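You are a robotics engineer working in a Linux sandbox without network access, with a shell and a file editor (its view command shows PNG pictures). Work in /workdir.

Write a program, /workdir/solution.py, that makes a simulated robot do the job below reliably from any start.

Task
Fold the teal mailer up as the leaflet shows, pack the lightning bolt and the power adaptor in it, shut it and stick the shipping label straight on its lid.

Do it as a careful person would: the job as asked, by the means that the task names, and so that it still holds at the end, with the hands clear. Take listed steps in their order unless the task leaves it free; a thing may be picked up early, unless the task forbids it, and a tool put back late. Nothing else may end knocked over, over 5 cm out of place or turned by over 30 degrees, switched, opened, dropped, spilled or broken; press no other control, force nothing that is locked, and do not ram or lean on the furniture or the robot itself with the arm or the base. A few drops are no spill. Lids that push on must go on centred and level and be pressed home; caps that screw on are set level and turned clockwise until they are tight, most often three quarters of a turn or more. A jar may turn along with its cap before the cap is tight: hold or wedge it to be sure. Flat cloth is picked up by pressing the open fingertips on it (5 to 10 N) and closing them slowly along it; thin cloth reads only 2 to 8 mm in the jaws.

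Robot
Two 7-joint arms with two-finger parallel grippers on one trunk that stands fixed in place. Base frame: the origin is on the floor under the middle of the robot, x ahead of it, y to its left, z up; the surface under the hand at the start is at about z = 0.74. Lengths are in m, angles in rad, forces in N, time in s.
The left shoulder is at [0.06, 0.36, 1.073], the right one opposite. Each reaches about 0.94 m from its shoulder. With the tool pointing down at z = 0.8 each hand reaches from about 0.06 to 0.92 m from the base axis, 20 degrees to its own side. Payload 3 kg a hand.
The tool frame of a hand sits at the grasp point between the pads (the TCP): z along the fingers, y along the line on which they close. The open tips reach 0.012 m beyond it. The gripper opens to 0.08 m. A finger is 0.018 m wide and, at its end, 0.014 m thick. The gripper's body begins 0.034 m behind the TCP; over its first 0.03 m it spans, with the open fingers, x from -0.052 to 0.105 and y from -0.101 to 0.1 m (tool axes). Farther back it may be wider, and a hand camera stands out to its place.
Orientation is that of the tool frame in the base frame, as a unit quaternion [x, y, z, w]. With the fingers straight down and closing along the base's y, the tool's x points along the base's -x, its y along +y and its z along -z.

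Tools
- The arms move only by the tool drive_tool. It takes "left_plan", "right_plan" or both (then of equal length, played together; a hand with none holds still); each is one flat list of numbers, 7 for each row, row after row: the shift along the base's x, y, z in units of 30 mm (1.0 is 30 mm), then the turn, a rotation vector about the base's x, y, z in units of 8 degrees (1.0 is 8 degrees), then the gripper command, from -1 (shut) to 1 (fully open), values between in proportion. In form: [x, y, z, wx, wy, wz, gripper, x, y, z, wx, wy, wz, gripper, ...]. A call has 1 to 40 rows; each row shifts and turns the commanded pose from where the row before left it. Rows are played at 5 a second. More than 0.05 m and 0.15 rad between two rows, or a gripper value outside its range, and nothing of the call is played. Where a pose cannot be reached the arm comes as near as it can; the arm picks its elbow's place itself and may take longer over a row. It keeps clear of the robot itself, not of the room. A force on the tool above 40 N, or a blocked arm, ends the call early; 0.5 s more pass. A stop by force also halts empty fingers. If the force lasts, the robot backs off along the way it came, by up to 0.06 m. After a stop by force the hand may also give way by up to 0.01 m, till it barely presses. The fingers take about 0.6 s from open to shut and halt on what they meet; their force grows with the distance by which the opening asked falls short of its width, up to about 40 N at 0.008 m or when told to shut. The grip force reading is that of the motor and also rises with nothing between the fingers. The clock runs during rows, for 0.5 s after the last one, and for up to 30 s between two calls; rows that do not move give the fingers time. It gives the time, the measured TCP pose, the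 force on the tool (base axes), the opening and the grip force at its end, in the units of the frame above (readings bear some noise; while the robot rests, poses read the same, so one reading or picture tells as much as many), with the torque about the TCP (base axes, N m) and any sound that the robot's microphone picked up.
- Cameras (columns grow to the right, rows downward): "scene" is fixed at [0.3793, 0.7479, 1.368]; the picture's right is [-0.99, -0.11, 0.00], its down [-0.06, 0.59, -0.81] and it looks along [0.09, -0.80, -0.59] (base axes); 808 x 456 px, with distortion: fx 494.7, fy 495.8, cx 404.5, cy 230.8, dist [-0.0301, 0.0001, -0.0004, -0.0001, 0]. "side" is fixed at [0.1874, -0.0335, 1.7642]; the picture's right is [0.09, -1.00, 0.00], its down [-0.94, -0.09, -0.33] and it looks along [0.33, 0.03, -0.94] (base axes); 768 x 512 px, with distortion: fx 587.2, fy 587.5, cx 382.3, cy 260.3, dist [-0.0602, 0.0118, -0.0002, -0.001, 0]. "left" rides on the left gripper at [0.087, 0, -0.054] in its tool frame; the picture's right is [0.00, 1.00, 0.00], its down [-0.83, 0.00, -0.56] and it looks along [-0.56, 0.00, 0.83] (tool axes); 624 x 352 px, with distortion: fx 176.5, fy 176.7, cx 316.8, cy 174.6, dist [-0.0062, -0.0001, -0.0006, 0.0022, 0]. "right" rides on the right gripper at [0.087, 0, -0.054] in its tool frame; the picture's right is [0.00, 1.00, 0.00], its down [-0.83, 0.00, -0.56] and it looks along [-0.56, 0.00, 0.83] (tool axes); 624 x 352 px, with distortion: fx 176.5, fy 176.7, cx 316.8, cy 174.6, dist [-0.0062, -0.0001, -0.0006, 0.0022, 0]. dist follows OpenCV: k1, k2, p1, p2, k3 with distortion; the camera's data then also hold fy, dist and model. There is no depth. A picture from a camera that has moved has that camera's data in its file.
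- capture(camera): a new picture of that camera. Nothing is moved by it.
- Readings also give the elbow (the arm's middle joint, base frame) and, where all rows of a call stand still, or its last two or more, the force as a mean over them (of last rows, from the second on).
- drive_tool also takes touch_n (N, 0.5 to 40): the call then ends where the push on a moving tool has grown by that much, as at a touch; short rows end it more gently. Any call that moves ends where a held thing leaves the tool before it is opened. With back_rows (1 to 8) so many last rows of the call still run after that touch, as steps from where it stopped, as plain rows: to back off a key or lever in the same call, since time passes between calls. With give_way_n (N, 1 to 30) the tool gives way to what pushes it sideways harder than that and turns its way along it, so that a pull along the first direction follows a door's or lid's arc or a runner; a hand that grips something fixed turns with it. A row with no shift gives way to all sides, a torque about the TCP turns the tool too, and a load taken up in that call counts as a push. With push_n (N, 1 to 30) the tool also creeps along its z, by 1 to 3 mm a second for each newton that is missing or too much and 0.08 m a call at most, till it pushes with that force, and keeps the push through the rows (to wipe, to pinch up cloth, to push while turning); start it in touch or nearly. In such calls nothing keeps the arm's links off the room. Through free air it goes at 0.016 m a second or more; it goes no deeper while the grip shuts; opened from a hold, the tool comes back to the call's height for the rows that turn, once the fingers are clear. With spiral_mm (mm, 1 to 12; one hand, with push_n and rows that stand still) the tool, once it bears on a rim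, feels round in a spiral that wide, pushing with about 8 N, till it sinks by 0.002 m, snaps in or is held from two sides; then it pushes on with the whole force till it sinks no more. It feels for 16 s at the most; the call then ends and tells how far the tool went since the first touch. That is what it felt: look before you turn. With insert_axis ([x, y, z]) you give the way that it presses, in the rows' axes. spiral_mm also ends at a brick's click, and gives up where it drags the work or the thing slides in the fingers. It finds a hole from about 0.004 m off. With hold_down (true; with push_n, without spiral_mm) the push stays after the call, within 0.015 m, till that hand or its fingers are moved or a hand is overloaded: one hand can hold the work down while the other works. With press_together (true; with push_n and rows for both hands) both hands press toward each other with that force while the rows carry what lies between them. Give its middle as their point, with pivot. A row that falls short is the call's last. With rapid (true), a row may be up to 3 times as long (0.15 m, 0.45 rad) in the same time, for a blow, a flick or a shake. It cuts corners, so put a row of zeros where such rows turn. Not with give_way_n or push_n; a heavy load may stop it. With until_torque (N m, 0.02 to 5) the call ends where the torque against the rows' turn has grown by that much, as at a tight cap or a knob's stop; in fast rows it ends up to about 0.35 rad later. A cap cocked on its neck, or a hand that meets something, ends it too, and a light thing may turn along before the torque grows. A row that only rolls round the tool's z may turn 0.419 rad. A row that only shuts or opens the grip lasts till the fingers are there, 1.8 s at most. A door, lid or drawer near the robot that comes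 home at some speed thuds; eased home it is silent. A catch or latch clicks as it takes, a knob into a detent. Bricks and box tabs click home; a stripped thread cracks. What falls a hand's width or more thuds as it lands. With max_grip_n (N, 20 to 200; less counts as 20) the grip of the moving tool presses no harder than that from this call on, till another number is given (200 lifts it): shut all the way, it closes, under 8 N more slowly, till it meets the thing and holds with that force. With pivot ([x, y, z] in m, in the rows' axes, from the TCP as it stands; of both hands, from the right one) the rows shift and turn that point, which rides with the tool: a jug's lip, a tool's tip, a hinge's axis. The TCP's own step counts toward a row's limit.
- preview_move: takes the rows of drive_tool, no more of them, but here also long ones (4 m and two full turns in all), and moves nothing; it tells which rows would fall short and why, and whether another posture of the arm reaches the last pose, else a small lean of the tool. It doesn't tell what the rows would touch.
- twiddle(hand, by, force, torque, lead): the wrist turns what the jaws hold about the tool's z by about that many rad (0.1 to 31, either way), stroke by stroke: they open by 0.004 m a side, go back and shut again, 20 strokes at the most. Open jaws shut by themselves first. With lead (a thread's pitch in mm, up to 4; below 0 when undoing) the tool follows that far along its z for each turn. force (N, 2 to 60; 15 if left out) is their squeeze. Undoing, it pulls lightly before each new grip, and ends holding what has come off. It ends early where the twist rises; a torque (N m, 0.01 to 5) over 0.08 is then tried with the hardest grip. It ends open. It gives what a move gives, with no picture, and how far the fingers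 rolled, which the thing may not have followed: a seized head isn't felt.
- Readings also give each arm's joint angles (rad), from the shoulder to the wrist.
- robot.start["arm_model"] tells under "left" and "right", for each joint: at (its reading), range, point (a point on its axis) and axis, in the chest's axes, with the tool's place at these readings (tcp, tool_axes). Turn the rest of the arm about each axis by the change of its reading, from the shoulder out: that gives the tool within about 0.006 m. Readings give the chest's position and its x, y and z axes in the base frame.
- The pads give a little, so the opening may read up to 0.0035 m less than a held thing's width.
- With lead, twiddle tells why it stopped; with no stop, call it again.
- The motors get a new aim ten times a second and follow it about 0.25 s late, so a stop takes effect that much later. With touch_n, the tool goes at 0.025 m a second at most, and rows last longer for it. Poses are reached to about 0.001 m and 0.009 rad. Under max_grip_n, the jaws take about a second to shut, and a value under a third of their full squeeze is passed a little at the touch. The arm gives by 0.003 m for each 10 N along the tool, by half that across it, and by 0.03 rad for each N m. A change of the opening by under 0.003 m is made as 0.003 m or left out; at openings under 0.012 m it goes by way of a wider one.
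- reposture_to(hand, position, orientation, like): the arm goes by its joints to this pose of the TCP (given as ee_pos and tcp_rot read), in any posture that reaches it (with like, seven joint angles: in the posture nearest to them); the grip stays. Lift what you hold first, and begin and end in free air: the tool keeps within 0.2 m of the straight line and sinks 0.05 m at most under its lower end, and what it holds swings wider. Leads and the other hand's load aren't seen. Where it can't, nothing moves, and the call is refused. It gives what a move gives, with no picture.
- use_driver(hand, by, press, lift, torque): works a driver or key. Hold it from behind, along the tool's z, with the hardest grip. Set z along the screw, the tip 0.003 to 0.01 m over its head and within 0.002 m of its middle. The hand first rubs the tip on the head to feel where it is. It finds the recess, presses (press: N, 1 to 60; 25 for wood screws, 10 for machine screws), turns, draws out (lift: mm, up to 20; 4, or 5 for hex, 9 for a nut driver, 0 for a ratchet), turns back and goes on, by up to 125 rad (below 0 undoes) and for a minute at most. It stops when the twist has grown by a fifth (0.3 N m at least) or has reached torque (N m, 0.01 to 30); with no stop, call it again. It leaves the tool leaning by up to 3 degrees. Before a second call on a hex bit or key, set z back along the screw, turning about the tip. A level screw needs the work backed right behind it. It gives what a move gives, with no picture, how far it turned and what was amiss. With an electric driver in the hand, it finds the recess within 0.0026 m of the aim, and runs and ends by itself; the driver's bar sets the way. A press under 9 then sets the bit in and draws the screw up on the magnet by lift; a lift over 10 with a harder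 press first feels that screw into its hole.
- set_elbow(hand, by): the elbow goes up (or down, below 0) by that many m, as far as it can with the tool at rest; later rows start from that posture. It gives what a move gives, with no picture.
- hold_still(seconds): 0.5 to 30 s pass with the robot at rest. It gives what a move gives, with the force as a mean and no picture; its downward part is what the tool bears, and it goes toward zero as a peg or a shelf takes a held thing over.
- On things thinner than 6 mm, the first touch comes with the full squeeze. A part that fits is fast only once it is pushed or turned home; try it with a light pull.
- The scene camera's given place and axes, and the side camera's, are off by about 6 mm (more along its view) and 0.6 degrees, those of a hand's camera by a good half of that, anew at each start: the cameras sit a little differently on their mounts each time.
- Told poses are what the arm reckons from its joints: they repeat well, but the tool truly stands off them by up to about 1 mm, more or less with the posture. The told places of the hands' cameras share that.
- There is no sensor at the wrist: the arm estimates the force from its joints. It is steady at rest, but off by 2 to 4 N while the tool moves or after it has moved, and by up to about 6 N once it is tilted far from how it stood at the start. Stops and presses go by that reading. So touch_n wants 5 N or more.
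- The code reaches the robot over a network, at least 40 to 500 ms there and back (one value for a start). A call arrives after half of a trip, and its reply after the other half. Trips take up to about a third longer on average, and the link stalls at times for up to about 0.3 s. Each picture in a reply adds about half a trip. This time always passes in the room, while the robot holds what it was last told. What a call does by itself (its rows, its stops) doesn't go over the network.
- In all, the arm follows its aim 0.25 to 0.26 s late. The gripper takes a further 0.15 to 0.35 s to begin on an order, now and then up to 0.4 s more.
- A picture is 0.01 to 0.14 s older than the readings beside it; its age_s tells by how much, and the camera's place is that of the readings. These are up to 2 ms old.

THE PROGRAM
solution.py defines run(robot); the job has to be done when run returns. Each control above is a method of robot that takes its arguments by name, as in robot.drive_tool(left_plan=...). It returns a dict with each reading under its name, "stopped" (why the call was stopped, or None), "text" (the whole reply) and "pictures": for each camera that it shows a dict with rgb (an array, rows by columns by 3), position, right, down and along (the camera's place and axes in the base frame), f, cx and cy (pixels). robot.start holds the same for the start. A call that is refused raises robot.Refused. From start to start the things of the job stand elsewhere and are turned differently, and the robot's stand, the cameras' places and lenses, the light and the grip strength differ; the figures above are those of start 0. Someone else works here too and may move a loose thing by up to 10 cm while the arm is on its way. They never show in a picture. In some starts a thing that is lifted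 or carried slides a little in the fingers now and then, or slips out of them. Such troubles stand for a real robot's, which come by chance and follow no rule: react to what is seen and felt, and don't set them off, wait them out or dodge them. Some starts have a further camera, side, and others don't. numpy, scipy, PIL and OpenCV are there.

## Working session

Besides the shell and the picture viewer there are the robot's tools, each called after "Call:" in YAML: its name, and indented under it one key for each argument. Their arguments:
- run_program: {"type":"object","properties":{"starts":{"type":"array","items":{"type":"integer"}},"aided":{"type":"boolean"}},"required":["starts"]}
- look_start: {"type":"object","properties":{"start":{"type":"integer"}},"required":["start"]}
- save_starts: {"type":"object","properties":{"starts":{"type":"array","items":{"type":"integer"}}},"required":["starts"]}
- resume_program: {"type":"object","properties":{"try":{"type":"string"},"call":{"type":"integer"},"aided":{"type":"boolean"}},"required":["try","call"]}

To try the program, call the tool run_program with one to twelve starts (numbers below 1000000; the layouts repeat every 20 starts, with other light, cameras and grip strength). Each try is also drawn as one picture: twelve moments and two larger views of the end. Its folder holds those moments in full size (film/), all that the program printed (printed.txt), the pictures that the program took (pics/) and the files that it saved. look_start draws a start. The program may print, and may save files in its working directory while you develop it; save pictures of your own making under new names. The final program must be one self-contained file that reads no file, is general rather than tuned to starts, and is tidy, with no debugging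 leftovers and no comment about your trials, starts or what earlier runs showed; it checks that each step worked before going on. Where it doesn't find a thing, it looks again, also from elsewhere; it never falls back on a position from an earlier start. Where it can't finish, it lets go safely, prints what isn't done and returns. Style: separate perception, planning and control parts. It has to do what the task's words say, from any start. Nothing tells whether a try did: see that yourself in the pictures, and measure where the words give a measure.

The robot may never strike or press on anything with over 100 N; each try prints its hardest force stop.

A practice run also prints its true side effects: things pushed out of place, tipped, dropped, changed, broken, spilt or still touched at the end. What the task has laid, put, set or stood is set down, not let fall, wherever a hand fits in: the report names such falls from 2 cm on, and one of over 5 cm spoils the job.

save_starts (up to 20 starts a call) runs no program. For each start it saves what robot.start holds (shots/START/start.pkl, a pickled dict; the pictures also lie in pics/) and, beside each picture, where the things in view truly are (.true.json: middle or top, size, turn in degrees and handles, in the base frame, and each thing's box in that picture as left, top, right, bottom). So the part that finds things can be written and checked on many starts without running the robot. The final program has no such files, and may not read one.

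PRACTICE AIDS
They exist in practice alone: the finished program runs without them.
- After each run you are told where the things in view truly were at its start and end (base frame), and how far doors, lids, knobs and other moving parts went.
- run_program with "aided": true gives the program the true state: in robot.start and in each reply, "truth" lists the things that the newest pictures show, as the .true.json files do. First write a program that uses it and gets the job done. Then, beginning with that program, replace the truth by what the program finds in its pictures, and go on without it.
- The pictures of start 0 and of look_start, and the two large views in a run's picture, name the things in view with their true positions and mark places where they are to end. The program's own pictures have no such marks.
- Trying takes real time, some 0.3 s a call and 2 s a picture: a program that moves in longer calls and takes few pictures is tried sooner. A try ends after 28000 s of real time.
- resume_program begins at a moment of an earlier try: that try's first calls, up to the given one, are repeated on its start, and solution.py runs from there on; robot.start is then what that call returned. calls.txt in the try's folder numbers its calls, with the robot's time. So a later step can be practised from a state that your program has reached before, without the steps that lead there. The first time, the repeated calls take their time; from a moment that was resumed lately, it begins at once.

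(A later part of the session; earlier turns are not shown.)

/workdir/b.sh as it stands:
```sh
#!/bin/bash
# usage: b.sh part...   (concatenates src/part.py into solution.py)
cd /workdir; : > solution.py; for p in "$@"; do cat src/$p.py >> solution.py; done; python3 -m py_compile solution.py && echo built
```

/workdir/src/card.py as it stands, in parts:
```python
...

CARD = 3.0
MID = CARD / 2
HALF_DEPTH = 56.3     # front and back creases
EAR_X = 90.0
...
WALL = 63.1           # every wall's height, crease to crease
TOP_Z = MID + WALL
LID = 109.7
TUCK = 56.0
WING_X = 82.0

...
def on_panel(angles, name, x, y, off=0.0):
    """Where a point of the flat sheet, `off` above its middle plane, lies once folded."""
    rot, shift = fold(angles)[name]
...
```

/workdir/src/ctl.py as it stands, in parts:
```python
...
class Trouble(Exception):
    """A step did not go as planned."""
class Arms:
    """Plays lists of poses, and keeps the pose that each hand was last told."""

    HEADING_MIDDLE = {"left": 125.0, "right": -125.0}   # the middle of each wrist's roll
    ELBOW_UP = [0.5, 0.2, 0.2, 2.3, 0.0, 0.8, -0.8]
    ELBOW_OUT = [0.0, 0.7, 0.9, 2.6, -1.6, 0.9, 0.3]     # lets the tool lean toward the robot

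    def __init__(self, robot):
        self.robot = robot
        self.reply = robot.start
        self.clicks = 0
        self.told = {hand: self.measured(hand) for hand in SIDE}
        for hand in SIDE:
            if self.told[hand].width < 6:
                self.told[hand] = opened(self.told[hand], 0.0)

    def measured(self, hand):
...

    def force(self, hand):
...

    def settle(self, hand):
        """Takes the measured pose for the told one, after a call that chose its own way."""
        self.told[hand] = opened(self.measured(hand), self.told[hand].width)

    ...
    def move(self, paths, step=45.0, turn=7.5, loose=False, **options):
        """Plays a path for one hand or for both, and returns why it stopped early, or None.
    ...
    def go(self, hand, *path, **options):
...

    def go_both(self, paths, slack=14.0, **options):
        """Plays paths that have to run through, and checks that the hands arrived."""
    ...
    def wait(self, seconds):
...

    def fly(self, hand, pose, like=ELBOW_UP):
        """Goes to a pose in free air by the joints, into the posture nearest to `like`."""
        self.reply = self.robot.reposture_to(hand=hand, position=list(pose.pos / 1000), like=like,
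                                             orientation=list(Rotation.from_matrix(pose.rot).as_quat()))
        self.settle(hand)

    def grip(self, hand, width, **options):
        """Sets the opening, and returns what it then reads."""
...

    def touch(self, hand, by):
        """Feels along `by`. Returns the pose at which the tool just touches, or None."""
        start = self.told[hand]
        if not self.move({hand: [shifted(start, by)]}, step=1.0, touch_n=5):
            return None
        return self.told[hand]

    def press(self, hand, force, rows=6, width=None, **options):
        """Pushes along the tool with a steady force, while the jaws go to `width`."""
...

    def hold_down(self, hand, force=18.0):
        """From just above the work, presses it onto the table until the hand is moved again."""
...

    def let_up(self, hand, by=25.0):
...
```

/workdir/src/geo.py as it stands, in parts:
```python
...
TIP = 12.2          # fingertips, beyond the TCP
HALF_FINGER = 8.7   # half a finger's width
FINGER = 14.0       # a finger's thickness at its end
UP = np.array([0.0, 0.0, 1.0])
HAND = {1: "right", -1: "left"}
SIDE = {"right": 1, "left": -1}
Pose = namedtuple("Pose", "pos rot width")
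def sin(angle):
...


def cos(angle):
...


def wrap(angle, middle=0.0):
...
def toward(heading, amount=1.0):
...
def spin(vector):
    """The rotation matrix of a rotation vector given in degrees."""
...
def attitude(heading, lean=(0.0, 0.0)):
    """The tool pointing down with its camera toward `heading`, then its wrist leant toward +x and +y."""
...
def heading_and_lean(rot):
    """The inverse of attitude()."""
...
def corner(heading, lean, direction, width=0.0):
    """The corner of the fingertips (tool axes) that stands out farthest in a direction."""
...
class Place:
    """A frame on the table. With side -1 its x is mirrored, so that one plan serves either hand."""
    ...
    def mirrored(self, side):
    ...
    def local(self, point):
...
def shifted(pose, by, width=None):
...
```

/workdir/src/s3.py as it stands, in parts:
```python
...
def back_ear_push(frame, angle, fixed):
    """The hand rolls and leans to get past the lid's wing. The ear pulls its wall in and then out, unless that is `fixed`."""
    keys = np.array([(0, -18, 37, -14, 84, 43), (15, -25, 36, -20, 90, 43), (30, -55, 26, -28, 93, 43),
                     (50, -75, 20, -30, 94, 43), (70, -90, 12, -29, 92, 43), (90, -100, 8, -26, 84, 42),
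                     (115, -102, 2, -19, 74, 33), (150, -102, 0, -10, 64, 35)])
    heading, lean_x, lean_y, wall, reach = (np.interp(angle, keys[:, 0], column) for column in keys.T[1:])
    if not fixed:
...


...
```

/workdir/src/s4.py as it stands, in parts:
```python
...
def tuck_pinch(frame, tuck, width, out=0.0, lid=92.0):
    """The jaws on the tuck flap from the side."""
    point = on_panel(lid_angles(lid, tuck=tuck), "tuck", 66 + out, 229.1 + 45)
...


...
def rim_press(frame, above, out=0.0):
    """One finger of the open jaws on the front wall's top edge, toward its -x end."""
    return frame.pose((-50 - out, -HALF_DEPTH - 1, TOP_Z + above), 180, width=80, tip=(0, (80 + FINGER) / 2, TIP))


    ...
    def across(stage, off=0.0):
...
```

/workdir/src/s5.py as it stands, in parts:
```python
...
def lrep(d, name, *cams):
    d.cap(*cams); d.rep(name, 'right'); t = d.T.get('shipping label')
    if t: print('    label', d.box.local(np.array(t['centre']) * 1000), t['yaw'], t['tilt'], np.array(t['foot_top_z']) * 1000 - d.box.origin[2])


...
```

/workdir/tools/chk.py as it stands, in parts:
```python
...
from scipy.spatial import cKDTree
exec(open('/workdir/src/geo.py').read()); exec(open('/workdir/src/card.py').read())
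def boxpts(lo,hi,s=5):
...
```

View /workdir/view/m.png

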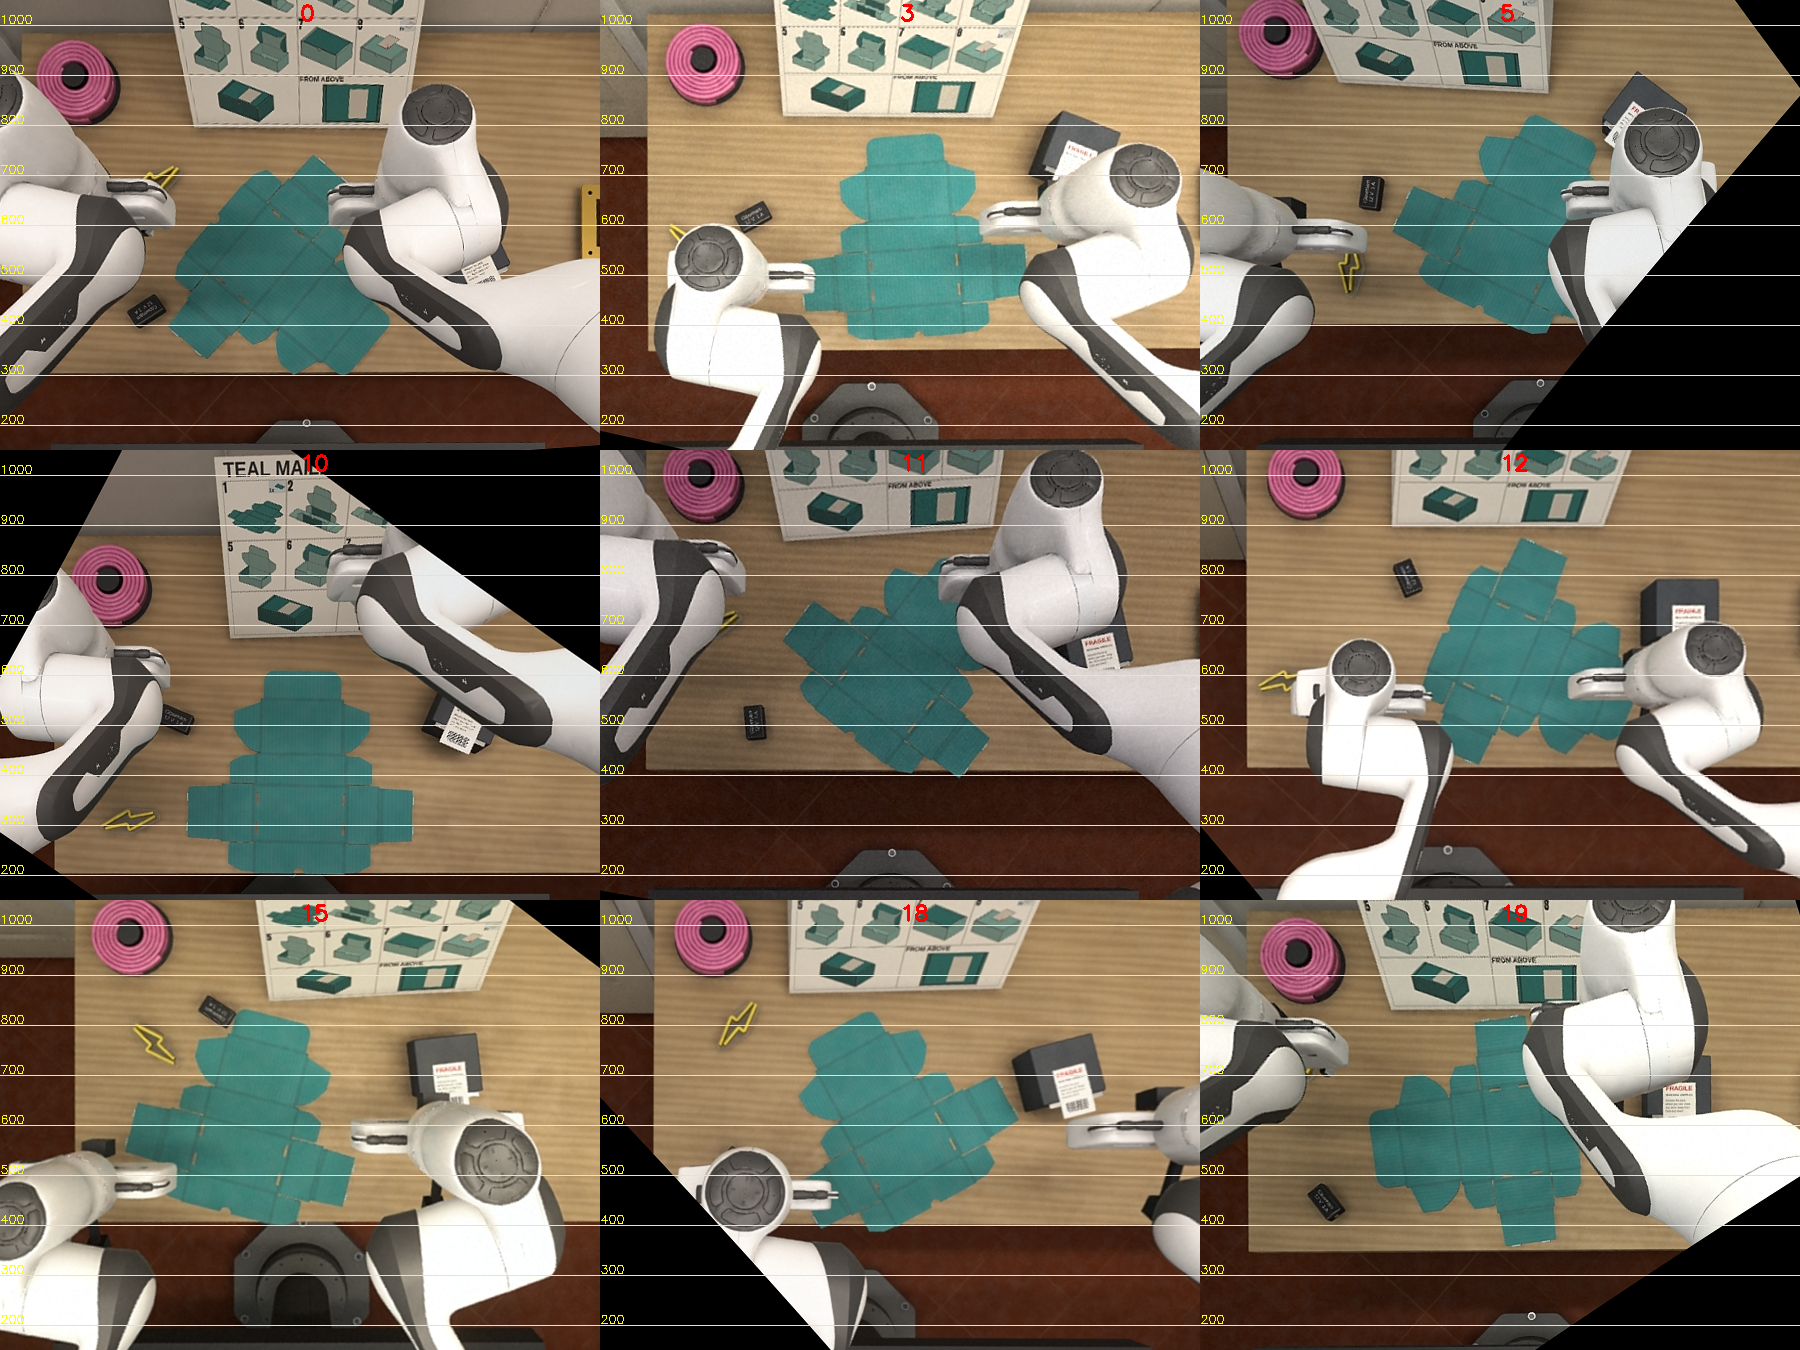

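```bash
mkdir -p /workdir/old && cd /workdir && mv src/s?.py src/x?.py old/ && cp src/dev.py src/ctl.py old/ && cat > src/plan.py <<'E'

# ======================================================================================
# Planning: the poses of each step, in the frame of the thing that is worked on.
# A frame's side names the hand on its +x side.
# ======================================================================================

CARRY = 190.0     # how high the sheet's floor hangs while its back crease is begun
SLOPE = -16.0     # how that floor slopes
HANGING = 34.0    # the front crease's angle under the sheet's weight
HELD = 85.0       # the front wall's angle in the hand that holds the box by it
STANDING = 89.0   # the back wall's angle once the sides hold it
NAIL = np.array([-HALF_FINGER, 0, TIP])   # the edge of the shut fingertips, away from the camera

Item = namedtuple("Item", "name heading width height grip_z spot turn")
BOLT = Item("lightning bolt", -153.0, 38.0, 17.0, 6.0, (-20.0, 2.0), 45.0)
ADAPTOR = Item("power adaptor", 180.0, 38.0, 22.0, 10.0, (40.0, -5.0), 90.0)


def watch(side, over):
    """High up beside a point on the table, with the camera looking down and across."""
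    frame = Place((*over[:2], TABLE), -90, side)
    return frame.pose((185, 0, 330), 0, (22, 0), 0, tip=(0, 0, 0))


def lookout(side):
    """Over the table's near edge, with the camera looking down and ahead."""
    return Pose(np.array([390.0, -side * 230.0, TABLE + 350]), attitude(180), 0.0)


def aside(side):
    return Pose(np.array([380.0, -side * 480.0, TABLE + 340]), attitude(-side * 90), 0.0)


# ---- the front and back walls

def sheet_hold(frame, z, pull=0.0):
    """One open finger on the sheet's floor."""
    lean = toward(100, 24)
    return frame.pose((0, 46 - pull, z), 100, lean, 40, corner(100, lean, -UP))


def edge_push(frame, y, z):
    """The shut fingertips against the front wall's free edge."""
    return frame.pose((28, y, z), -90, tip=NAIL)


def behind_front(frame, edge, angle):
    """The shut fingertips under the front wall, whose free edge lay at y = `edge` and which now stands at `angle`."""
    back = np.clip((angle - 20) / 2, 0, 25)
    slope = max(angle, 90 - back)
    y = edge + WALL * (1 - cos(angle)) + 10 * cos(slope) - MID * sin(angle)
    return frame.pose((28, y, MID + WALL * sin(angle) - 10 * sin(slope)), -90, (0, -back), tip=NAIL)


def wall_pinch(frame, grasp, angle, width, radius=48.0):
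    """The jaws astride the front wall, which stands at `angle`. A grasp is a place along the wall and a heading."""
    point = (grasp[0], -HALF_DEPTH - radius * cos(angle), MID + radius * sin(angle))
    return frame.pose(point, grasp[1], (0, angle - 90), width, tip=(0, 0, 0))


def carry_path(start, grasp, angle, end):
    """Lifts the sheet by its front wall and swings it round to hang in the frame `end`."""
    first, last = wall_pinch(start, grasp, angle, 0), wall_pinch(end, grasp, HANGING, 0)
    turn = wrap(end.yaw - start.yaw)
    path = [first, shifted(first, 60 * UP)]
    for t in np.linspace(0, 1, 2 + int(abs(turn) / 10)):
        frame = Place(start.origin, start.yaw + turn * t, start.side)
        rot = wall_pinch(frame, grasp, angle + (HANGING - SLOPE - angle) * t, 0).rot
        path.append(Pose(np.array([*(first.pos + (last.pos - first.pos) * t)[:2], TABLE + 340 - 50 * t]), rot, 0.0))
    return path + [last]


def wing_pinch(frame, angle, width, out=0.0):
    """The jaws on a lid wing from the side, with the back crease at `angle`."""
    point = on_panel({"back": angle}, "lid", 116 + out, 193)
    return frame.pose(point, 270 + angle, (90, 0), width, tip=(0, 0, 0))


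def flap_hold(frame, z):
    """Both open fingers on a side flap."""
    return frame.pose((203, 0, z), 0, width=80)


def rear(frame, x, y, z, lean):
    return frame.pose((x, y, z), 90, (0, lean))


def wall_push(frame, way, angle, radius=48.0):
    """The shut fingertips on the outside of the back (way 1) or front (way -1) wall, which stands at `angle`."""
    lean = np.interp(angle, (90, 130), (30, 15)) if way > 0 else 0.0
    off = MID + HALF_FINGER * abs(sin(angle + lean))
    y = HALF_DEPTH + radius * cos(angle) + off * sin(angle)
    return frame.pose((30, way * y, MID + radius * sin(angle) - off * cos(angle)), way * 90, (0, way * lean))


# ---- the ears and the side walls

def wall_hold(frame, width, roll=0.0, edge=141.0):
    """The jaws astride the front wall near its -x end, with the box tipped by `roll` about the line x = -edge."""
    edge = np.array([-edge, 0, 0])
    point = np.array([-64, -HALF_DEPTH - 52 * cos(HELD), MID + 52 * sin(HELD)])
    tipped = spin([0, -roll, 0])
    rot = tipped @ spin([90 - HELD, 0, 0]) @ attitude(180, (-26, 0))
    return frame.pose(edge + tipped @ (point - edge), *heading_and_lean(rot), width, tip=(0, 0, 0))


def ear_push(frame, way, angle, heading, lean, wall, reach=40.0, z=38.0):
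    """One open finger on the outside of the back (way 1) or front (way -1) ear, which stands at `angle`."""
    outward = np.array([sin(angle), way * cos(angle), 0])
    along = np.array([cos(angle), -way * sin(angle), 0])
    hinge = np.array([EAR_X, way * (HALF_DEPTH + z * cos(wall)), z])
    facing = np.clip(-4 * outward @ attitude(heading, lean), -1, 1)
    tip = np.array([facing[0] * HALF_FINGER, way * (80 + FINGER) / 2 + facing[1] * FINGER / 2, TIP])
    return frame.pose(hinge + reach * along + MID * outward, heading, lean, 80, tip)


def back_ear_push(frame, angle, fixed):
    """The hand rolls and leans to get past the lid's wing. The ear pulls its wall in and then out, unless that is `fixed`."""
    keys = np.array([(0, -18, 37, -14, 84, 43), (15, -25, 36, -20, 90, 43), (30, -55, 26, -28, 93, 43),
                     (50, -75, 20, -30, 94, 43), (70, -90, 12, -29, 92, 43), (90, -100, 8, -26, 84, 42),
                     (115, -102, 2, -19, 74, 33), (150, -102, 0, -10, 64, 35)])
    heading, lean_x, lean_y, wall, reach = (np.interp(angle, keys[:, 0], column) for column in keys.T[1:])
    if not fixed:
        return ear_push(frame, 1, angle, heading, (lean_x, lean_y), wall, reach, z=36.0)
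    lean_y = min(lean_y, -25) if angle > 50 else lean_y
    return ear_push(frame, 1, angle, heading, (lean_x, lean_y), 88, min(reach, 40), np.interp(angle, (50, 90), (36, 41)))


def back_ear_pinch(frame, wall, width, lift=0.0):
    point = on_panel({"back": wall, "right back ear": 90}, "right back ear", EAR_X + 40, HALF_DEPTH + 44)
    return frame.pose(point + lift * UP, -90, (0, 70 - wall), width, tip=(0, 0, 0))


def ramp(frame, x, z, heading, lean):
    """The shut fingers as a ramp under the side flap."""
    return frame.pose((x, -8, z), heading, (lean, 0), 0, corner(heading, (lean, 0), (-1, 0, 0)))


def astride(frame, x, z, lean, width):
    """The jaws astride the side wall, placed by the end of the outer finger's pad."""
    return frame.pose((x, np.interp(lean, (8, 26), (4, -8)), z), -90, (lean, 0), width, (0, -width / 2, TIP))


# ---- the goods

def item_grasp(item, place, z, width):
    return place.pose((0, 0, z), item.heading, toward(item.heading, 6), width)


# ---- the lid

def lid_angles(lid, **more):
    """The crease angles of a box whose lid stands at `lid` to the floor."""
    return {"back": STANDING, "lid": lid - STANDING, **{name.replace("_", " "): angle for name, angle in more.items()}}


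def rim_press(frame, above, out=0.0):
    """One open finger on the front wall's top edge, toward its -x end."""
    return frame.pose((-50 - out, -HALF_DEPTH - 1, TOP_Z + above), 180, width=80, tip=(0, (80 + FINGER) / 2, TIP))


def tuck_pinch(frame, tuck, width, out=0.0, lid=92.0):
    """The jaws on the tuck flap from the side."""
    point = on_panel(lid_angles(lid, tuck=tuck), "tuck", 66 + out, LID_END + 45)
    rot = spin([lid - 90 + tuck, 0, 0]) @ attitude(180, (np.interp(tuck, (70, 110), (80, 87)), 0))
    return frame.pose(point, *heading_and_lean(rot), width, tip=(0, 0, 0))


def wing_grasp(frame, wing, heading, width, back_off=0.0, lid=90.0):
    """The tip of the outer finger's pad on the outside of a lid wing."""
    point = on_panel(lid_angles(lid, right_wing=wing), "right wing", WING_X + 33, 187, -MID - back_off)
    return frame.pose(point, heading, toward(heading, 45), width, (-HALF_FINGER, -max(width, CARD) / 2, TIP))


def wing_cage(frame, x, front, gap=0.0):
    """From the side: one finger `gap` behind the lid, the other with its tip at `x`, and `front` before the lid."""
    width = front + MID + gap
    return frame.pose(on_panel(lid_angles(93), "lid", x, 194, front), 180, (80, 0), width, (0, -width / 2, TIP))


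def corner_grasp(frame, stage, off=0.0):
    """From above, the jaws across the crease between lid and tuck flap. The stages fold both until the flap is in."""
    keys = np.array([(92, 67, 12, 45), (105, 69, 24, 44), (118, 72, 42, 42), (128, 80, 56, 40), (132, 90, 63, 40),
                     (135, 100, 68, 40), (140, 113, 72, 40), (148, 114, 72, 39), (157, 114, 72, 37)])
    lid, tuck, on_lid, on_tuck = (np.interp(stage, range(len(keys)), column) for column in keys.T)
    angles = lid_angles(lid, tuck=tuck)
    back = on_panel(angles, "lid", 0, LID_END - on_lid, -MID - off)
    front = on_panel(angles, "tuck", 0, LID_END + on_tuck, -MID - off)
    chord = front - back
    return frame.pose((back + front) / 2, 0, (0, np.degrees(np.arctan2(chord[2], -chord[1]))), np.linalg.norm(chord))


def lid_push(frame, lid, lean, width):
    """The hind finger on the lid, with the other one ahead of it in the air."""
    point = on_panel(lid_angles(lid), "lid", 0, LID_END - 72, -MID)
    return frame.pose(point, 0, (0, lean), width, (0, -width / 2, TIP))


# ---- the label

def label_pinch(frame, y, z, width):
    """From the label's -y end, sloping down, with the fingertips at y and z."""
    return frame.pose((0, y, z), 0, (0, -50), width)


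def label_dab(frame, x, y, z):
    """The shut fingertips on the label, with the wrist leaning out of the other hand's way."""
    return frame.pose((x, y, z), 90, (0, 15), 0, NAIL * (-1, 1, 1))


# ---- the arms' postures

class Reach:
    """One arm's kinematics, to choose a posture from which it can follow a path."""

    def __init__(self, start, hand):
        model = start["arm_model"][hand]
        chest = np.array(start["chest position"]) * 1000
        self.at = np.array(model["at"])
        self.low, self.high = np.array(model["range"]).T
        self.points = np.array(model["point"]) * 1000 + chest
        self.axes = np.array(model["axis"]) / np.linalg.norm(model["axis"], axis=1, keepdims=True)
        self.tcp = np.array(model["tcp"]) * 1000 + chest
        self.tool = np.array(model["tool_axes"]).T

    def forward(self, joints):
        """The tool's place and axes, and each joint's place and axis."""
        rot, shift, points, axes = np.eye(3), np.zeros(3), [], []
        turns = Rotation.from_rotvec(self.axes * (joints - self.at)[:, None]).as_matrix()
        for point, axis, turn in zip(self.points, self.axes, turns):
            points.append(rot @ point + shift)
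            axes.append(rot @ axis)
            rot, shift = rot @ turn, rot @ (point - turn @ point) + shift
        return rot @ self.tcp + shift, rot @ self.tool, np.array(points), np.array(axes)

    def solve(self, pose, joints):
        """The joints nearest to the given ones that reach a pose, and by how much they still miss it."""
        joints = np.array(joints, float)
        for _ in range(40):
            pos, rot, points, axes = self.forward(joints)
            error = np.r_[(pose.pos - pos) / 300, Rotation.from_matrix(pose.rot @ rot.T).as_rotvec()]
            if np.abs(error).max() < 1e-3:
                break
            jacobian = np.vstack([np.cross(axes, (pos - points) / 300).T, axes.T])
            change = jacobian.T @ np.linalg.solve(jacobian @ jacobian.T + 1e-3 * np.eye(6), error)
            joints = np.clip(joints + change / max(1, np.abs(change).max() / 0.3), self.low, self.high)
        return joints, np.abs(error).max()

    def follow(self, poses, joints):
        """The joints at the last pose, and the least room (rad) left to a joint's end or a stretched elbow."""
        room = np.inf
        for pose in poses:
            joints, miss = self.solve(pose, joints)
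            room = min(room, (joints - self.low).min(), (self.high - joints).min(), joints[3] - 1.0) - 10 * miss * (miss > 2e-3)
        return joints, room

E
python3 - <<'E'
import re
s=open('/workdir/src/card.py').read()
s=s.replace("CARD = 3.0\n","TABLE = 740.0\nCARD = 3.0\n").replace("LID = 109.7\nTUCK = 56.0\n","LID_END = 229.1       # the crease between lid and tuck flap\n")
open('/workdir/src/card.py','w').write(s)
E
cat > src/job.py <<'E'

# ======================================================================================
# Control: the job
# ======================================================================================

class Job:
    def __init__(self, robot):
        self.arms = Arms(robot)
        self.eyes = Eyes(self.arms)
        self.reach = {hand: Reach(robot.start, hand) for hand in SIDE}
        self.box = None       # the mailer's frame
        self.angles = {}      # its creases, as last seen
        self.site = None      # where it is to be worked on
        self.places = {}      # the goods and the label

    # ---- looking

    def survey(self):
        self.arms.go_both({HAND[side]: [lookout(side)] for side in HAND})
        self.box, self.places, edge = self.eyes.survey()
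        self.look()
        self.site = Place((np.clip(edge + 75, 390, 495), SITE_Y, TABLE), -90)

    def stand_back(self):
        """Takes both hands to where they watch the mailer from, in their usual posture."""
        arms, paths = self.arms, {}
        for side, hand in HAND.items():
            there = watch(side, self.box.origin)
            here = arms.told[hand]
            if np.abs(arms.joints(hand) - self.reach[hand].solve(here, arms.ELBOW_UP)[0]).max() > 0.8:
                arms.go(hand, shifted(here, max(0, TABLE + 330 - here.pos[2]) * UP))
                arms.fly(hand, there, arms.ELBOW_UP)
            paths[hand] = [shifted(arms.told[hand], max(0, TABLE + 260 - arms.told[hand].pos[2]) * UP), there]
        arms.go_both(paths)

    def look(self, tag=""):
        self.stand_back()
        self.box, self.angles = self.eyes.mailer(self.box, self.angles, tag)

    # ---- folding

    def front_side(self):
        """The side on which the front wall lies."""
        return 1 if cos(self.box.yaw) > -0.05 else -1

    def raise_front(self):
        """One hand holds the sheet down. The other pushes against its front edge and drags that up."""
        arms, frame = self.arms, self.box.mirrored(self.front_side())
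        lifter, holder = HAND[frame.side], HAND[-frame.side]

        def tip():
            return frame.local(arms.measured(lifter).pos) + attitude(-90) @ NAIL

        def felt(hand):
            return (arms.force(hand) @ frame.axes)[1]

        def bite(edge):
            y, z, pull = edge + 2.5, floor - 0.2, 4.0
            paths = {lifter: [15.0, edge_push(frame, edge - 5, 12), edge_push(frame, edge - 5, 4),
                              1.0, edge_push(frame, edge - 5, z), 0.8, edge_push(frame, y, z)],
                     holder: [3.0, sheet_hold(frame, floor + CARD + 1), 1.0, sheet_hold(frame, floor - 6, pull)]}
            for _ in range(6):
                if arms.move(paths, step=0.8):
                    return False, tip()[1]
                dbg(self, 'in', lifter, holder)
                if -felt(lifter) > 10.5:
                    break
                y += np.clip((12.5 + felt(lifter)) / 2, 0.8, 3.0)
                pull += np.clip((7 - felt(holder)) / 3, 0, 2)
                paths = {lifter: [edge_push(frame, y, z)], holder: [sheet_hold(frame, floor - 6, pull)]}
            edge = tip()[1] + 1.0
            arc = [edge_push(frame, y + WALL * (1 - cos(angle)), z + WALL * sin(angle)) for angle in range(4, 49, 4)]
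            return not arms.move({lifter: arc}) and -felt(lifter) > 4.5, edge

        edge = -HALF_DEPTH - WALL
        arms.go_both({holder: [shifted(sheet_hold(frame, 200), frame.axes @ (0, 60, 0)), sheet_hold(frame, 120)],
                      lifter: [edge_push(frame, -150, 200), edge_push(frame, -95, 120)]})
        self.eyes.mailer(self.box, self.angles, "hover")
        arms.go_both({holder: [sheet_hold(frame, 8)], lifter: [edge_push(frame, -95, 7)]})
        arms.touch(lifter, -9 * UP)
        floor = tip()[2] - CARD
        arms.go(lifter, edge_push(frame, -95, 12), edge_push(frame, edge - 5, 12))
        for _ in range(6):
            lifted, edge = bite(edge)
            dbg(self, 'top', lifter, holder)
            arms.go(lifter, edge_push(frame, edge - 5, tip()[2] + 2), step=15)
            if lifted:
                break
        else:
            raise Trouble("the front edge does not come up")
        arms.go(lifter, edge_push(frame, edge - 5, 8), *[behind_front(frame, edge, a) for a in range(15, 136, 6)], step=15)
        arms.go(lifter, *[behind_front(frame, edge, angle) for angle in range(125, 54, -10)])
        arms.go_both({lifter: [shifted(arms.told[lifter], frame.axes @ (0, -20, 90)), edge_push(frame, -150, 220)],
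                      holder: [sheet_hold(frame, 10), sheet_hold(frame, 140), sheet_hold(frame, 230)]})

    def plan_carry(self):
        """The hand, grasp and first posture with the most room to carry the sheet to its site."""
        options = []
        for side, hand in HAND.items():
            frame = self.box.mirrored(side)
            hanging = Place((max(420, self.site.origin[0]), self.site.origin[1], TABLE + CARRY), -90, side, SLOPE)
            for cost, grasp in ((0, (60, 0)), (0.05, (60, 180)), (0.1, (-30, 0)), (0.15, (-30, 180))):
                path = carry_path(frame, grasp, self.angles["front"], hanging)
                path.insert(0, shifted(wall_pinch(frame, grasp, self.angles["front"], 40, 130), 130 * UP))
                last = np.array(self.arms.ELBOW_WIDE) - np.radians([0] * 6 + [grasp[1]])
                joints, room = self.reach[hand].follow(path[::-1], last)
                options.append((min(room, 0.2) - cost - 0.02 * (side != self.front_side()), frame, grasp, hanging, joints))
                dbg(self, f'option {hand} {grasp} {room:.2f} {joints}')
        return max(options, key=lambda option: option[0])[1:]

    def begin_back(self):
        """Carries the sheet to its site, and bends its back crease while it hangs in the air."""
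        arms, wall = self.arms, self.angles["front"]
        frame, grasp, hanging, joints = self.plan_carry()
        carrier, bender = HAND[frame.side], HAND[-frame.side]
        arms.go(bender, aside(-frame.side))
        above = wall_pinch(frame, grasp, wall, 40, 130)
        arms.fly(carrier, shifted(above, 130 * UP), joints)
        arms.go(carrier, above)
        self.eyes.mailer(self.box, self.angles, "hover")
        arms.go(carrier, wall_pinch(frame, grasp, wall, 40))
        arms.pinch(carrier, "the front wall")
        path = carry_path(frame, grasp, wall, hanging)
        arms.go(carrier, 8.0, path[1], 20.0, *path[2:], turn=4)
        self.box = hanging.mirrored(1)
        dbg(self, 'carried', carrier)
        other = hanging.mirrored(-frame.side)
        arms.go(bender, shifted(wing_pinch(other, 0, 80, 130), 100 * UP))
        self.eyes.mailer(self.box, self.angles, "hanging")
        arms.go(bender, shifted(wing_pinch(other, 0, 80, 70), 30 * UP), wing_pinch(other, 0, 80, 45), 15.0, wing_pinch(other, 0, 80))
        arms.pinch(bender, "the lid's wing")
        arms.go(bender, *[wing_pinch(other, angle, 0) for angle in range(5, 126, 5)])
        arms.wait(3)
        dbg(self, '125', carrier, bender)
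        arms.go(bender, *[wing_pinch(other, angle, 0) for angle in range(120, 64, -5)])
        arms.grip(bender, 50)
        arms.go(bender, wing_pinch(other, 65, 50, 60), shifted(wing_pinch(other, 65, 50, 120), 40 * UP))
        site = self.site.mirrored(frame.side)
        arms.go(carrier, 20.0, shifted(wall_pinch(site, grasp, 55, 0), 30 * UP), 8.0, shifted(wall_pinch(site, grasp, 68, 0), UP))
        self.box = self.site
        arms.grip(carrier, 30)
        arms.go(carrier, wall_pinch(site, grasp, 68, 30, 130))
        dbg(self, 'laid', carrier, bender)

    def overfold_walls(self):
        """Bends the back and front walls far inward and dwells there, so that they spring back to about upright."""
        arms, box = self.arms, self.box
        left = box.mirrored(-1)
        clear = HALF_DEPTH + 229 * cos(min(self.angles["back"], 80)) + 65
        arms.go_both({"left": [flap_hold(left, 150)], "right": [rear(box, 190, clear, 260, 0)]})
        self.eyes.mailer(self.box, self.angles, "hover")
        arms.go("left", flap_hold(left, 8), 2.0, flap_hold(left, CARD + 1))
        arms.hold_down("left")

        def push(way):
            arms.go("right", *[wall_push(box, way, angle) for angle in range(90, 141, 5)],
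                    2.0, wall_push(box, way, 145), wall_push(box, way, 148.5), step=12)
            arms.wait(3)
            dbg(self, 'over', 'left', 'right')
            arms.go("right", *[wall_push(box, way, angle) for angle in range(140, 89, -10)])

        arms.go("right", rear(box, 50, clear, 150, 0), rear(box, 40, clear - 15, 80, 5), rear(box, 30, 170, 55, 18),
                12.0, rear(box, 30, 110, 50, 28), rear(box, 30, 80, 50, 30))
        push(1)
        arms.go("right", rear(box, 30, 115, 55, 25), rear(box, 30, 165, 110, 0), rear(box, 60, 160, 270, 0),
                box.pose((120, 0, 270), 0), box.pose((60, -110, 270), -90), box.pose((30, -110, 120), -90),
                box.pose((30, -110, 46), -90))
        push(-1)
        arms.go("right", box.pose((30, -110, 46), -90), box.pose((30, -120, 140), -90), box.pose((150, -120, 260), -45))
        arms.let_up("left")

    def take_front_wall(self, frame):
        arms, holder = self.arms, HAND[-frame.side]
        there = wall_hold(frame, 36)
        above = shifted(there, -90 * there.rot[:, 2])
        arms.fly(holder, shifted(above, frame.axes @ (-170, -20, 170)), arms.ELBOW_OUT)
        arms.go(holder, shifted(above, frame.axes @ (0, -20, 0)))
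        self.eyes.mailer(self.box, self.angles, "hover")
        arms.go(holder, 20.0, shifted(there, -35 * there.rot[:, 2]), there)
        arms.pinch(holder, "the front wall")
        dbg(self, 'holding', holder)

    def leave_front_wall(self, frame):
        arms, holder = self.arms, HAND[-frame.side]
        arms.grip(holder, 30)
        there = arms.told[holder]
        arms.go(holder, shifted(there, -45 * there.rot[:, 2]), shifted(there, frame.axes @ (-60, -20, 90)),
                shifted(there, frame.axes @ (-210, -20, 200)))

    def fold_ears(self, frame, fixed):
        """Turns one side's ears in. The walls are `fixed` once the other side is rolled."""
        arms, hand = self.arms, HAND[frame.side]
        out = frame.axes @ (1, 0, 0)

        def front(angle):
            return ear_push(frame, -1, angle, 0, (0, 0), 88 if fixed else HELD)

        def back(angle):
            return back_ear_push(frame, angle, fixed)

        arms.go(hand, shifted(front(-18), 90 * UP + 40 * out), shifted(front(-18), 50 * UP), front(-18),
                15.0, *map(front, range(-10, 147, 12)))
        arms.wait(3)
        dbg(self, 'dwell', hand)
        start = shifted(back(0), frame.axes @ (3, 14, 0))
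        arms.go(hand, *map(front, range(130, 69, -20)), frame.pose((175, -60, 110), 0, width=80),
                shifted(start, 50 * out + 50 * UP), shifted(start, 25 * out), start, 15.0, *map(back, range(0, 151, 10)))
        arms.wait(3)
        dbg(self, 'dwell', hand)
        arms.go(hand, *map(back, range(135, 74, -15)), shifted(back(75), 40 * UP + 10 * out))
        if fixed:
            arms.go(hand, frame.pose((220, -20, 130), -90))
            return
        arms.go(hand, back_ear_pinch(frame, 68, 40, 45), back_ear_pinch(frame, 68, 40))
        arms.pinch(hand, "the back ear")
        arms.go(hand, *[back_ear_pinch(frame, wall, 0) for wall in range(72, 97, 3)])
        arms.grip(hand, 30)
        arms.go(hand, back_ear_pinch(frame, 86, 30), back_ear_pinch(frame, 86, 30, 50),
                shifted(back_ear_pinch(frame, 80, 0, 70), 120 * out))

    def roll_side(self, frame, fixed):
        """Tips the box to get under a side flap, rolls that over the ears and presses its tabs home."""
        arms, worker, holder = self.arms, HAND[frame.side], HAND[-frame.side]
        tipping = [wall_hold(frame, 0, roll, 95 if fixed else 141) for roll in np.linspace(0, 20 if fixed else 17, 7)]
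        arms.go(worker, ramp(frame, 270, 140, 0, 35))
        self.eyes.mailer(self.box, self.angles, "ears")
        dbg(self, 'ears', worker)
        arms.go(holder, *tipping)
        arms.go(worker, ramp(frame, 240, 60, 0, 35), ramp(frame, 190, 48, 0, 35), step=20)
        arms.go(holder, *tipping[::-1])
        raising = (175, 70, 0, 33), (160, 91, -30, 30), (139, 103, -70, 25), (119, 106, -90, 25), (97, 99, -90, 30)
        arms.go(worker, *[ramp(frame, *key) for key in raising], step=10)
        dbg(self, 'raised', worker)
        rolling = ((161, 62, 30, 60), (161, 62, 30, 60), (142, 48, 35, 60), (133, 38, 35, 60), (112, 48, 26, 48),
                   (94, 50, 16, 46), (94, 32, 12, 40), (94, 27, 8, 26), (95, 27, 4, 17))
        ready = astride(frame, 97, 24.5, 0, 15)
        arms.go(worker, *[astride(frame, *key) for key in rolling], ready, ready, step=5, loose=True)
        dbg(self, 'rolled', worker)
        arms.clicks = 0
        for width in (8.4, 8.0, 8.8, 7.6, 8.4, 9.2):
            arms.press(worker, 22, 18, width)
            dbg(self, width, worker)
            arms.press(worker, 22, 8, 15)
            dbg(self, 'open', worker)
            if arms.clicks:
                break
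            arms.let_up(worker, 11)
            arms.go(worker, ready, step=2, loose=True)
        arms.press(worker, 27, 8, 22)
        arms.let_up(worker, 20)
        arms.go(worker, astride(frame, 105, 110, 0, 30), astride(frame, 200, 180, 0, 30))
        if not arms.clicks:
            raise Trouble("the side wall's tabs did not click home")

    def make_side(self, side):
        frame, fixed = self.box.mirrored(side), side > 0
        self.take_front_wall(frame)
        self.fold_ears(frame, fixed)
        self.roll_side(frame, fixed)
        self.leave_front_wall(frame)

    # ---- packing

    def pack(self, item):
        arms, box, hand = self.arms, self.box, "left"
        place = self.places[item.name]
        if abs(wrap(place.yaw + item.heading - 140)) > 90:
            place = Place(place.origin, place.yaw + 180)
        arms.go(hand, item_grasp(item, place, 260, 70), item_grasp(item, place, 100, 70))
        self.eyes.mailer(self.box, self.angles, "item " + item.name)
        arms.go(hand, item_grasp(item, place, 40, 70), 15.0, item_grasp(item, place, item.grip_z, 70))
        arms.grip(hand, 0)
        dbg(self, 'gripped', hand)
        goal = Place(box.point((*item.spot, 0)), box.yaw + item.turn)
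        forward, outside = box.axes @ (0, -25, 0), box.axes @ (-150, -70, 0)
        arms.go(hand, 20.0, item_grasp(item, place, 40, 0), 45.0, item_grasp(item, place, 130, 0))
        arms.go(hand, shifted(item_grasp(item, goal, 130, 0), outside), shifted(item_grasp(item, goal, 130, 0), 2 * forward))
        self.eyes.mailer(self.box, self.angles, "held " + item.name)
        arms.go(hand, 20.0, shifted(item_grasp(item, goal, 90, 0), forward), item_grasp(item, goal, 80, 0),
                10.0, item_grasp(item, goal, 24.5, 0))
        dbg(self, 'low', hand)
        arms.grip(hand, item.width + 7)
        arms.go(hand, item_grasp(item, goal, 80, item.width + 7), shifted(item_grasp(item, goal, 130, 70), 2 * forward))
        self.eyes.mailer(self.box, self.angles, "packed " + item.name)
        arms.go(hand, shifted(item_grasp(item, goal, 130, 70), outside))

    # ---- shutting

    def crease_tuck(self, frame):
        arms, hand, holder = self.arms, HAND[frame.side], HAND[-frame.side]
        arms.go(hand, shifted(tuck_pinch(frame, 0, 60, 130), 40 * UP), tuck_pinch(frame, 0, 60, 40), 15.0, tuck_pinch(frame, 0, 60))
        arms.pinch(hand, "the tuck flap")
        arms.hold_down(holder, 22)
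        arms.go(hand, *[tuck_pinch(frame, tuck, 0) for tuck in range(5, 126, 5)])
        arms.wait(3)
        dbg(self, 'tuck', hand, holder)
        arms.go(hand, *[tuck_pinch(frame, tuck, 0) for tuck in range(120, 69, -5)])
        arms.grip(hand, 30)
        arms.go(hand, 10.0, tuck_pinch(frame, 70, 30, 40), 45.0, shifted(tuck_pinch(frame, 20, 30, 150), 40 * UP))
        arms.let_up(holder, 11)

    def crease_wing(self, frame):
        arms, hand, holder = self.arms, HAND[frame.side], HAND[-frame.side]
        around = wing_grasp(frame, 0, 0, 60, back_off=28.5)
        arms.go(hand, shifted(around, frame.axes @ (110, 0, 60)), 20.0, around)
        arms.pinch(hand, "the lid's wing")
        arms.hold_down(holder, 22)
        arms.go(hand, *[wing_grasp(frame, angle, -angle, 0) for angle in range(5, 61, 5)])
        arms.wait(3)
        keys = (60, -58, 10), (64, -52, 20), (70, -44, 32), (78, -36, 42), (86, -28, 46), (98, -20, 46)
        arms.go(hand, *[wing_grasp(frame, *key) for key in keys], turn=4, loose=True)
        arms.wait(3)
        dbg(self, 'wing', hand, holder)
        away = wing_grasp(frame, 45, 0, 70)
        arms.go(hand, 10.0, wing_grasp(frame, 80, -10, 50), away, 45.0, shifted(away, frame.axes @ (130, 0, 60)), loose=True)
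        arms.let_up(holder, 11)

    def crease_flaps(self, side, *creasings):
        """The hand of one side creases flaps of the lid, while the other presses the box onto the table."""
        arms, frame, holder = self.arms, self.box.mirrored(side), HAND[-side]
        arms.go(holder, shifted(rim_press(frame, 100, 170), frame.axes @ (0, -20, 0)), rim_press(frame, 40))
        self.eyes.mailer(self.box, self.angles, "hover")
        for creasing in creasings:
            arms.go(holder, rim_press(frame, 4), step=10)
            creasing(frame)
        arms.go(holder, rim_press(frame, 40), rim_press(frame, 70, 170))

    def overfold_wings(self):
        frames = {hand: self.box.mirrored(side) for side, hand in HAND.items()}

        def both(path, **options):
            self.arms.go_both({hand: path(frame) for hand, frame in frames.items()}, **options)

        both(lambda f: [shifted(wing_cage(f, 200, 28, 10), 40 * UP), wing_cage(f, 130, 28, 10), 6.0, wing_cage(f, 76, 28, 10)])
        both(lambda f: [wing_cage(f, *key) for key in ((64, 26), (58, 16), (57, 11), (57, 11))], step=2, loose=True)
        self.arms.wait(3)
        dbg(self, 'flat', 'left', 'right')
        both(lambda f: [2.0, wing_cage(f, 60, 31), wing_cage(f, 76, 31, 4), 6.0, wing_cage(f, 110, 31, 10),
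                        45.0, shifted(wing_cage(f, 200, 31, 10), 60 * UP)], loose=True)

    def shut_lid(self):
        arms, box, hand = self.arms, self.box, "right"
        arms.go("left", aside(-1))
        ready = corner_grasp(box, 0, 10)
        arms.go(hand, shifted(ready, box.axes @ (190, 20, 90)), shifted(ready, box.axes @ (0, 20, 50)), 15.0, ready, corner_grasp(box, 0))
        arms.go(hand, *[corner_grasp(box, stage) for stage in np.arange(0.25, 8.1, 0.25)], loose=True)
        dbg(self, 'tucked', hand)
        keys = (163, -6, 68), (169, -2, 68), (175, 3, 80), (182, 6, 80)
        arms.go(hand, *[lid_push(box, *key) for key in keys], step=2, turn=2, loose=True)
        dbg(self, 'down', hand)
        arms.go(hand, shifted(lid_push(box, *keys[-1]), 12 * UP), box.pose((0, -35, TOP_Z + 14), 0), 3.0, box.pose((0, -35, TOP_Z + 4), 0))
        arms.press(hand, 10, 10)
        dbg(self, 'pressed', hand)
        arms.let_up(hand, 30)

    # ---- labelling

    def stick_label(self):
        arms, hand, helper = self.arms, "right", "left"
        feeder = self.places["shipping label"]
        arms.fly(hand, label_pinch(feeder, -90, 230, 54), arms.ELBOW_OUT)
        there = label_pinch(feeder, -26, 12, 54)
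        arms.go(hand, label_pinch(feeder, -70, 110, 54))
        self.eyes.mailer(self.box, self.angles, "label high")
        arms.go(hand, shifted(there, -50 * there.rot[:, 2]))
        self.eyes.mailer(self.box, self.angles, "label near")
        arms.go(hand, there, step=12)
        dbg(self, 'at label', hand)
        arms.grip(hand, 0)
        arms.go(hand, *[label_pinch(feeder, y, z, 0) for y, z in ((-20, 28), (-8, 53), (0, 78), (0, 110))], step=5.0, loose=True)
        spot = Place(self.box.point((23, -3, TOP_Z + MID)), self.box.yaw)
        arms.go(hand, label_pinch(spot, -8, 110, 0), loose=True)
        self.eyes.mailer(self.box, self.angles, "label held")
        arms.go(hand, label_pinch(spot, -8, 62, 0), step=10, loose=True)
        arms.go(hand, *[label_pinch(spot, y, z, 0) for y, z in ((-8, 54), (-12, 48), (-19, 36), (-24, 24), (-26, 17))], step=2, loose=True)
        dbg(self, 'laid', hand)
        arms.go(helper, label_dab(spot, -100, 60, 160), label_dab(spot, 0, 45, 60), 10.0, label_dab(spot, 0, 38, 4))
        arms.hold_down(helper, 10)
        dbg(self, 'pinned', hand, helper)
        arms.go(hand, *[label_pinch(spot, y, z, 10) for y, z in ((-24, 21), (-44, 21), (-64, 25))], step=2, loose=True)
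        arms.go(hand, label_pinch(spot, -80, 60, 10), shifted(label_pinch(spot, -80, 160, 10), spot.axes @ (220, 0, 0)))
        arms.let_up(helper, 12)
        dbg(self, 'free', hand, helper)
        for y in (36, 12, -12, -34):
            for x in (-15, 15):
                arms.go(helper, spot.pose((x, y, 8), 90), 3.0, spot.pose((x, y, 1), 90))
                arms.press(helper, 8, 6)
                dbg(self, 'dab', helper)
                arms.let_up(helper, 12)

    def steps(self):
        return [("front", self.raise_front), ("back", self.begin_back), ("walls", self.overfold_walls),
                ("left side", lambda: self.make_side(-1)), ("right side", lambda: self.make_side(1)),
                ("bolt", lambda: self.pack(BOLT)), ("adaptor", lambda: self.pack(ADAPTOR)),
                ("left flaps", lambda: self.crease_flaps(-1, self.crease_tuck, self.crease_wing)),
                ("right flap", lambda: self.crease_flaps(1, self.crease_wing)),
                ("wings", self.overfold_wings), ("shut", self.shut_lid), ("label", self.stick_label)]

E
python3 - <<'E'
s=open('/workdir/src/ctl.py').read()
s=s.replace("""     # lets the tool lean toward the robot
""","""     # lets the tool lean toward the robot
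    ELBOW_WIDE = [-0.9, 1.0, 2.0, 2.8, -1.7, 1.5, 0.5]   # the same, close to the trunk
""")
s=s.replace('''    def settle(self, hand):''','''    def joints(self, hand):
        return np.array(self.reply[hand + "_joint angles"])

    def settle(self, hand):''')
s=s.replace("like=like,","like=[float(angle) for angle in like],").replace("def fly(self, hand, pose, like=ELBOW_UP):","def fly(self, hand, pose, like):")
s=s.replace('''    def touch(self, hand, by):''','''    def pinch(self, hand, what):
        if self.grip(hand, 0) < 1.5:
            raise Trouble(what + " is not between the jaws")

    def touch(self, hand, by):''')
open('/workdir/src/ctl.py','w').write(s)
E
cat > src/dev.py <<'E'

np.set_printoptions(precision=1, suppress=True, linewidth=250)
import pickle
NAMES={'front wall':'front','back wall':'back','lid':'lid','tuck flap':'tuck'}
for _s in('left','right'): NAMES.update({f'{_s} front ear':f'{_s} front ear',f'{_s} back ear':f'{_s} back ear',f'{_s} outer wall':f'{_s} outer',f'{_s} wall top':f'{_s} top',f'{_s} inner wall':f'{_s} inner',f'{_s} lid wing':f'{_s} wing'})
TRUTH={}; LOG=[]; LOOKS=[]
def take(r):
    for t in r.get('truth',[]): TRUTH[t['name'].replace('teal mailer ','')]=t
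def true_angles(): return {v:TRUTH[k]['now'] for k,v in NAMES.items() if k in TRUTH}
def true_place(n,z=TABLE):
    t=TRUTH[n]; return Place([t['centre'][0]*1000,t['centre'][1]*1000,z],t['yaw'])
def dbg(job,name,*hands):
    a=job.arms; B=job.box or Place([0,0,0],0); out=f"{a.reply['clock']:.0f} #{len(LOG)} {name}:"
    for h in hands:
        p=a.measured(h); out+=f" {h[0]}{B.local(p.pos)} w{p.width:.1f} F{a.force(h)@B.axes} J{a.joints(h)}"
    m=TRUTH.get('teal mailer')
    if m and hands: out+=f" box{B.local(np.array(m['centre'])*1000).round()} {m['yaw']:.0f}/{m['tilt']}"
    out+=''.join(' <'+l[:40]+'>' for l in a.reply['text'].split('\n') if 'heard' in l)
    if hands: out+=' '+' '.join(f"{''.join(w[0] for w in n.split())}={v:.0f}" for n,v in sorted(true_angles().items()) if abs(v)>1.5)
    print(out)
class Spy:
    def __init__(s,robot): s.robot=robot; LOG.append(('start',{},{x:v for x,v in robot.start.items() if x not in('pictures','truth')})); take(robot.start)
    def __getattr__(s,n):
        f=getattr(s.robot,n)
        if not callable(f) or n in('Refused',): return f
        def g(**k):
            r=f(**k); take(r); LOG.append((n,k,{x:v for x,v in r.items() if x not in('pictures','truth')})); return r
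        return g
def why(r):
    return ' | '.join(l for l in r['text'].split('\n') if not l.startswith(('left_','right_','chest','clock')) or 'joint' in l)[:700]
E
cat > src/true.py <<'E'
EDGES={(535,75):300,(474,33):300,(487,-149):260,(500,-37):350,(519,4):380,(540,-7):405,(457,-13):320,(513,171):330,(462,110):330,(474,78):330,(324,5):205,(566,16):410,(636,-5):415,(335,-46):210,(344,-38):220,(540,119):400,(423,2):305,(439,71):260,(549,-8):400,(592,-34):350}
SITE_Y=0.0
class Eyes:
    def __init__(s,arms): s.arms=arms
    def shoot(s,tag,cams):
        pics={}
        for c in cams:
            r=s.arms.robot.capture(camera=c); p=dict(r['pictures'][c]); p['rgb']=cv2.imencode('.png',p['rgb'])[1]; pics[c]=p
        LOOKS.append(dict(tag=tag,pics=pics,truth=dict(TRUTH),reply={x:v for x,v in r.items() if x not in('pictures','truth')}))
    def survey(s):
        s.shoot('survey',('left','right','scene','side')); box=true_place('teal mailer')
        edge=min(EDGES.items(),key=lambda e:np.linalg.norm(box.origin[:2]-e[0]))[1]
        return box,s.places(),edge
    def places(s):
        return {n:true_place(n,z) for n,z in(('lightning bolt',TABLE),('power adaptor',TABLE),('shipping label',815)) if n in TRUTH}
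    def mailer(s,box,angles,tag):
        s.shoot(tag,('left','right','scene','side') if tag.startswith('after') else ('left','right'))
        return true_place('teal mailer'),true_angles()
E
cat > src/m1.py <<'E'
FIRST,LAST=0,99
def run(robot):
    job=Job(Spy(robot))
    try:
        if FIRST==0: job.survey()
        else:
            job.eyes.shoot('resume',('side','scene')); job.box=true_place('teal mailer'); job.angles=true_angles(); job.places=job.eyes.places(); job.site=Place((max(390,job.box.origin[0]-50),SITE_Y,TABLE),-90)
        for i,(name,step) in enumerate(job.steps()):
            if not FIRST<=i<=LAST: continue
            dbg(job,f'==== {i} {name} box {job.box.origin} {job.box.yaw}','left','right')
            step(); job.look('after '+name); job.places=job.eyes.places()
        dbg(job,'end','left','right')
    except (Trouble,robot.Refused) as e:
        print('TROUBLE',e); print(why(job.arms.reply)); dbg(job,'trouble','left','right')
    finally:
        pickle.dump(LOG,open('log.pkl','wb')); pickle.dump(LOOKS,open('looks.pkl','wb'))
E
./b.sh geo card plan ctl job dev true m1
```

```text
built
```

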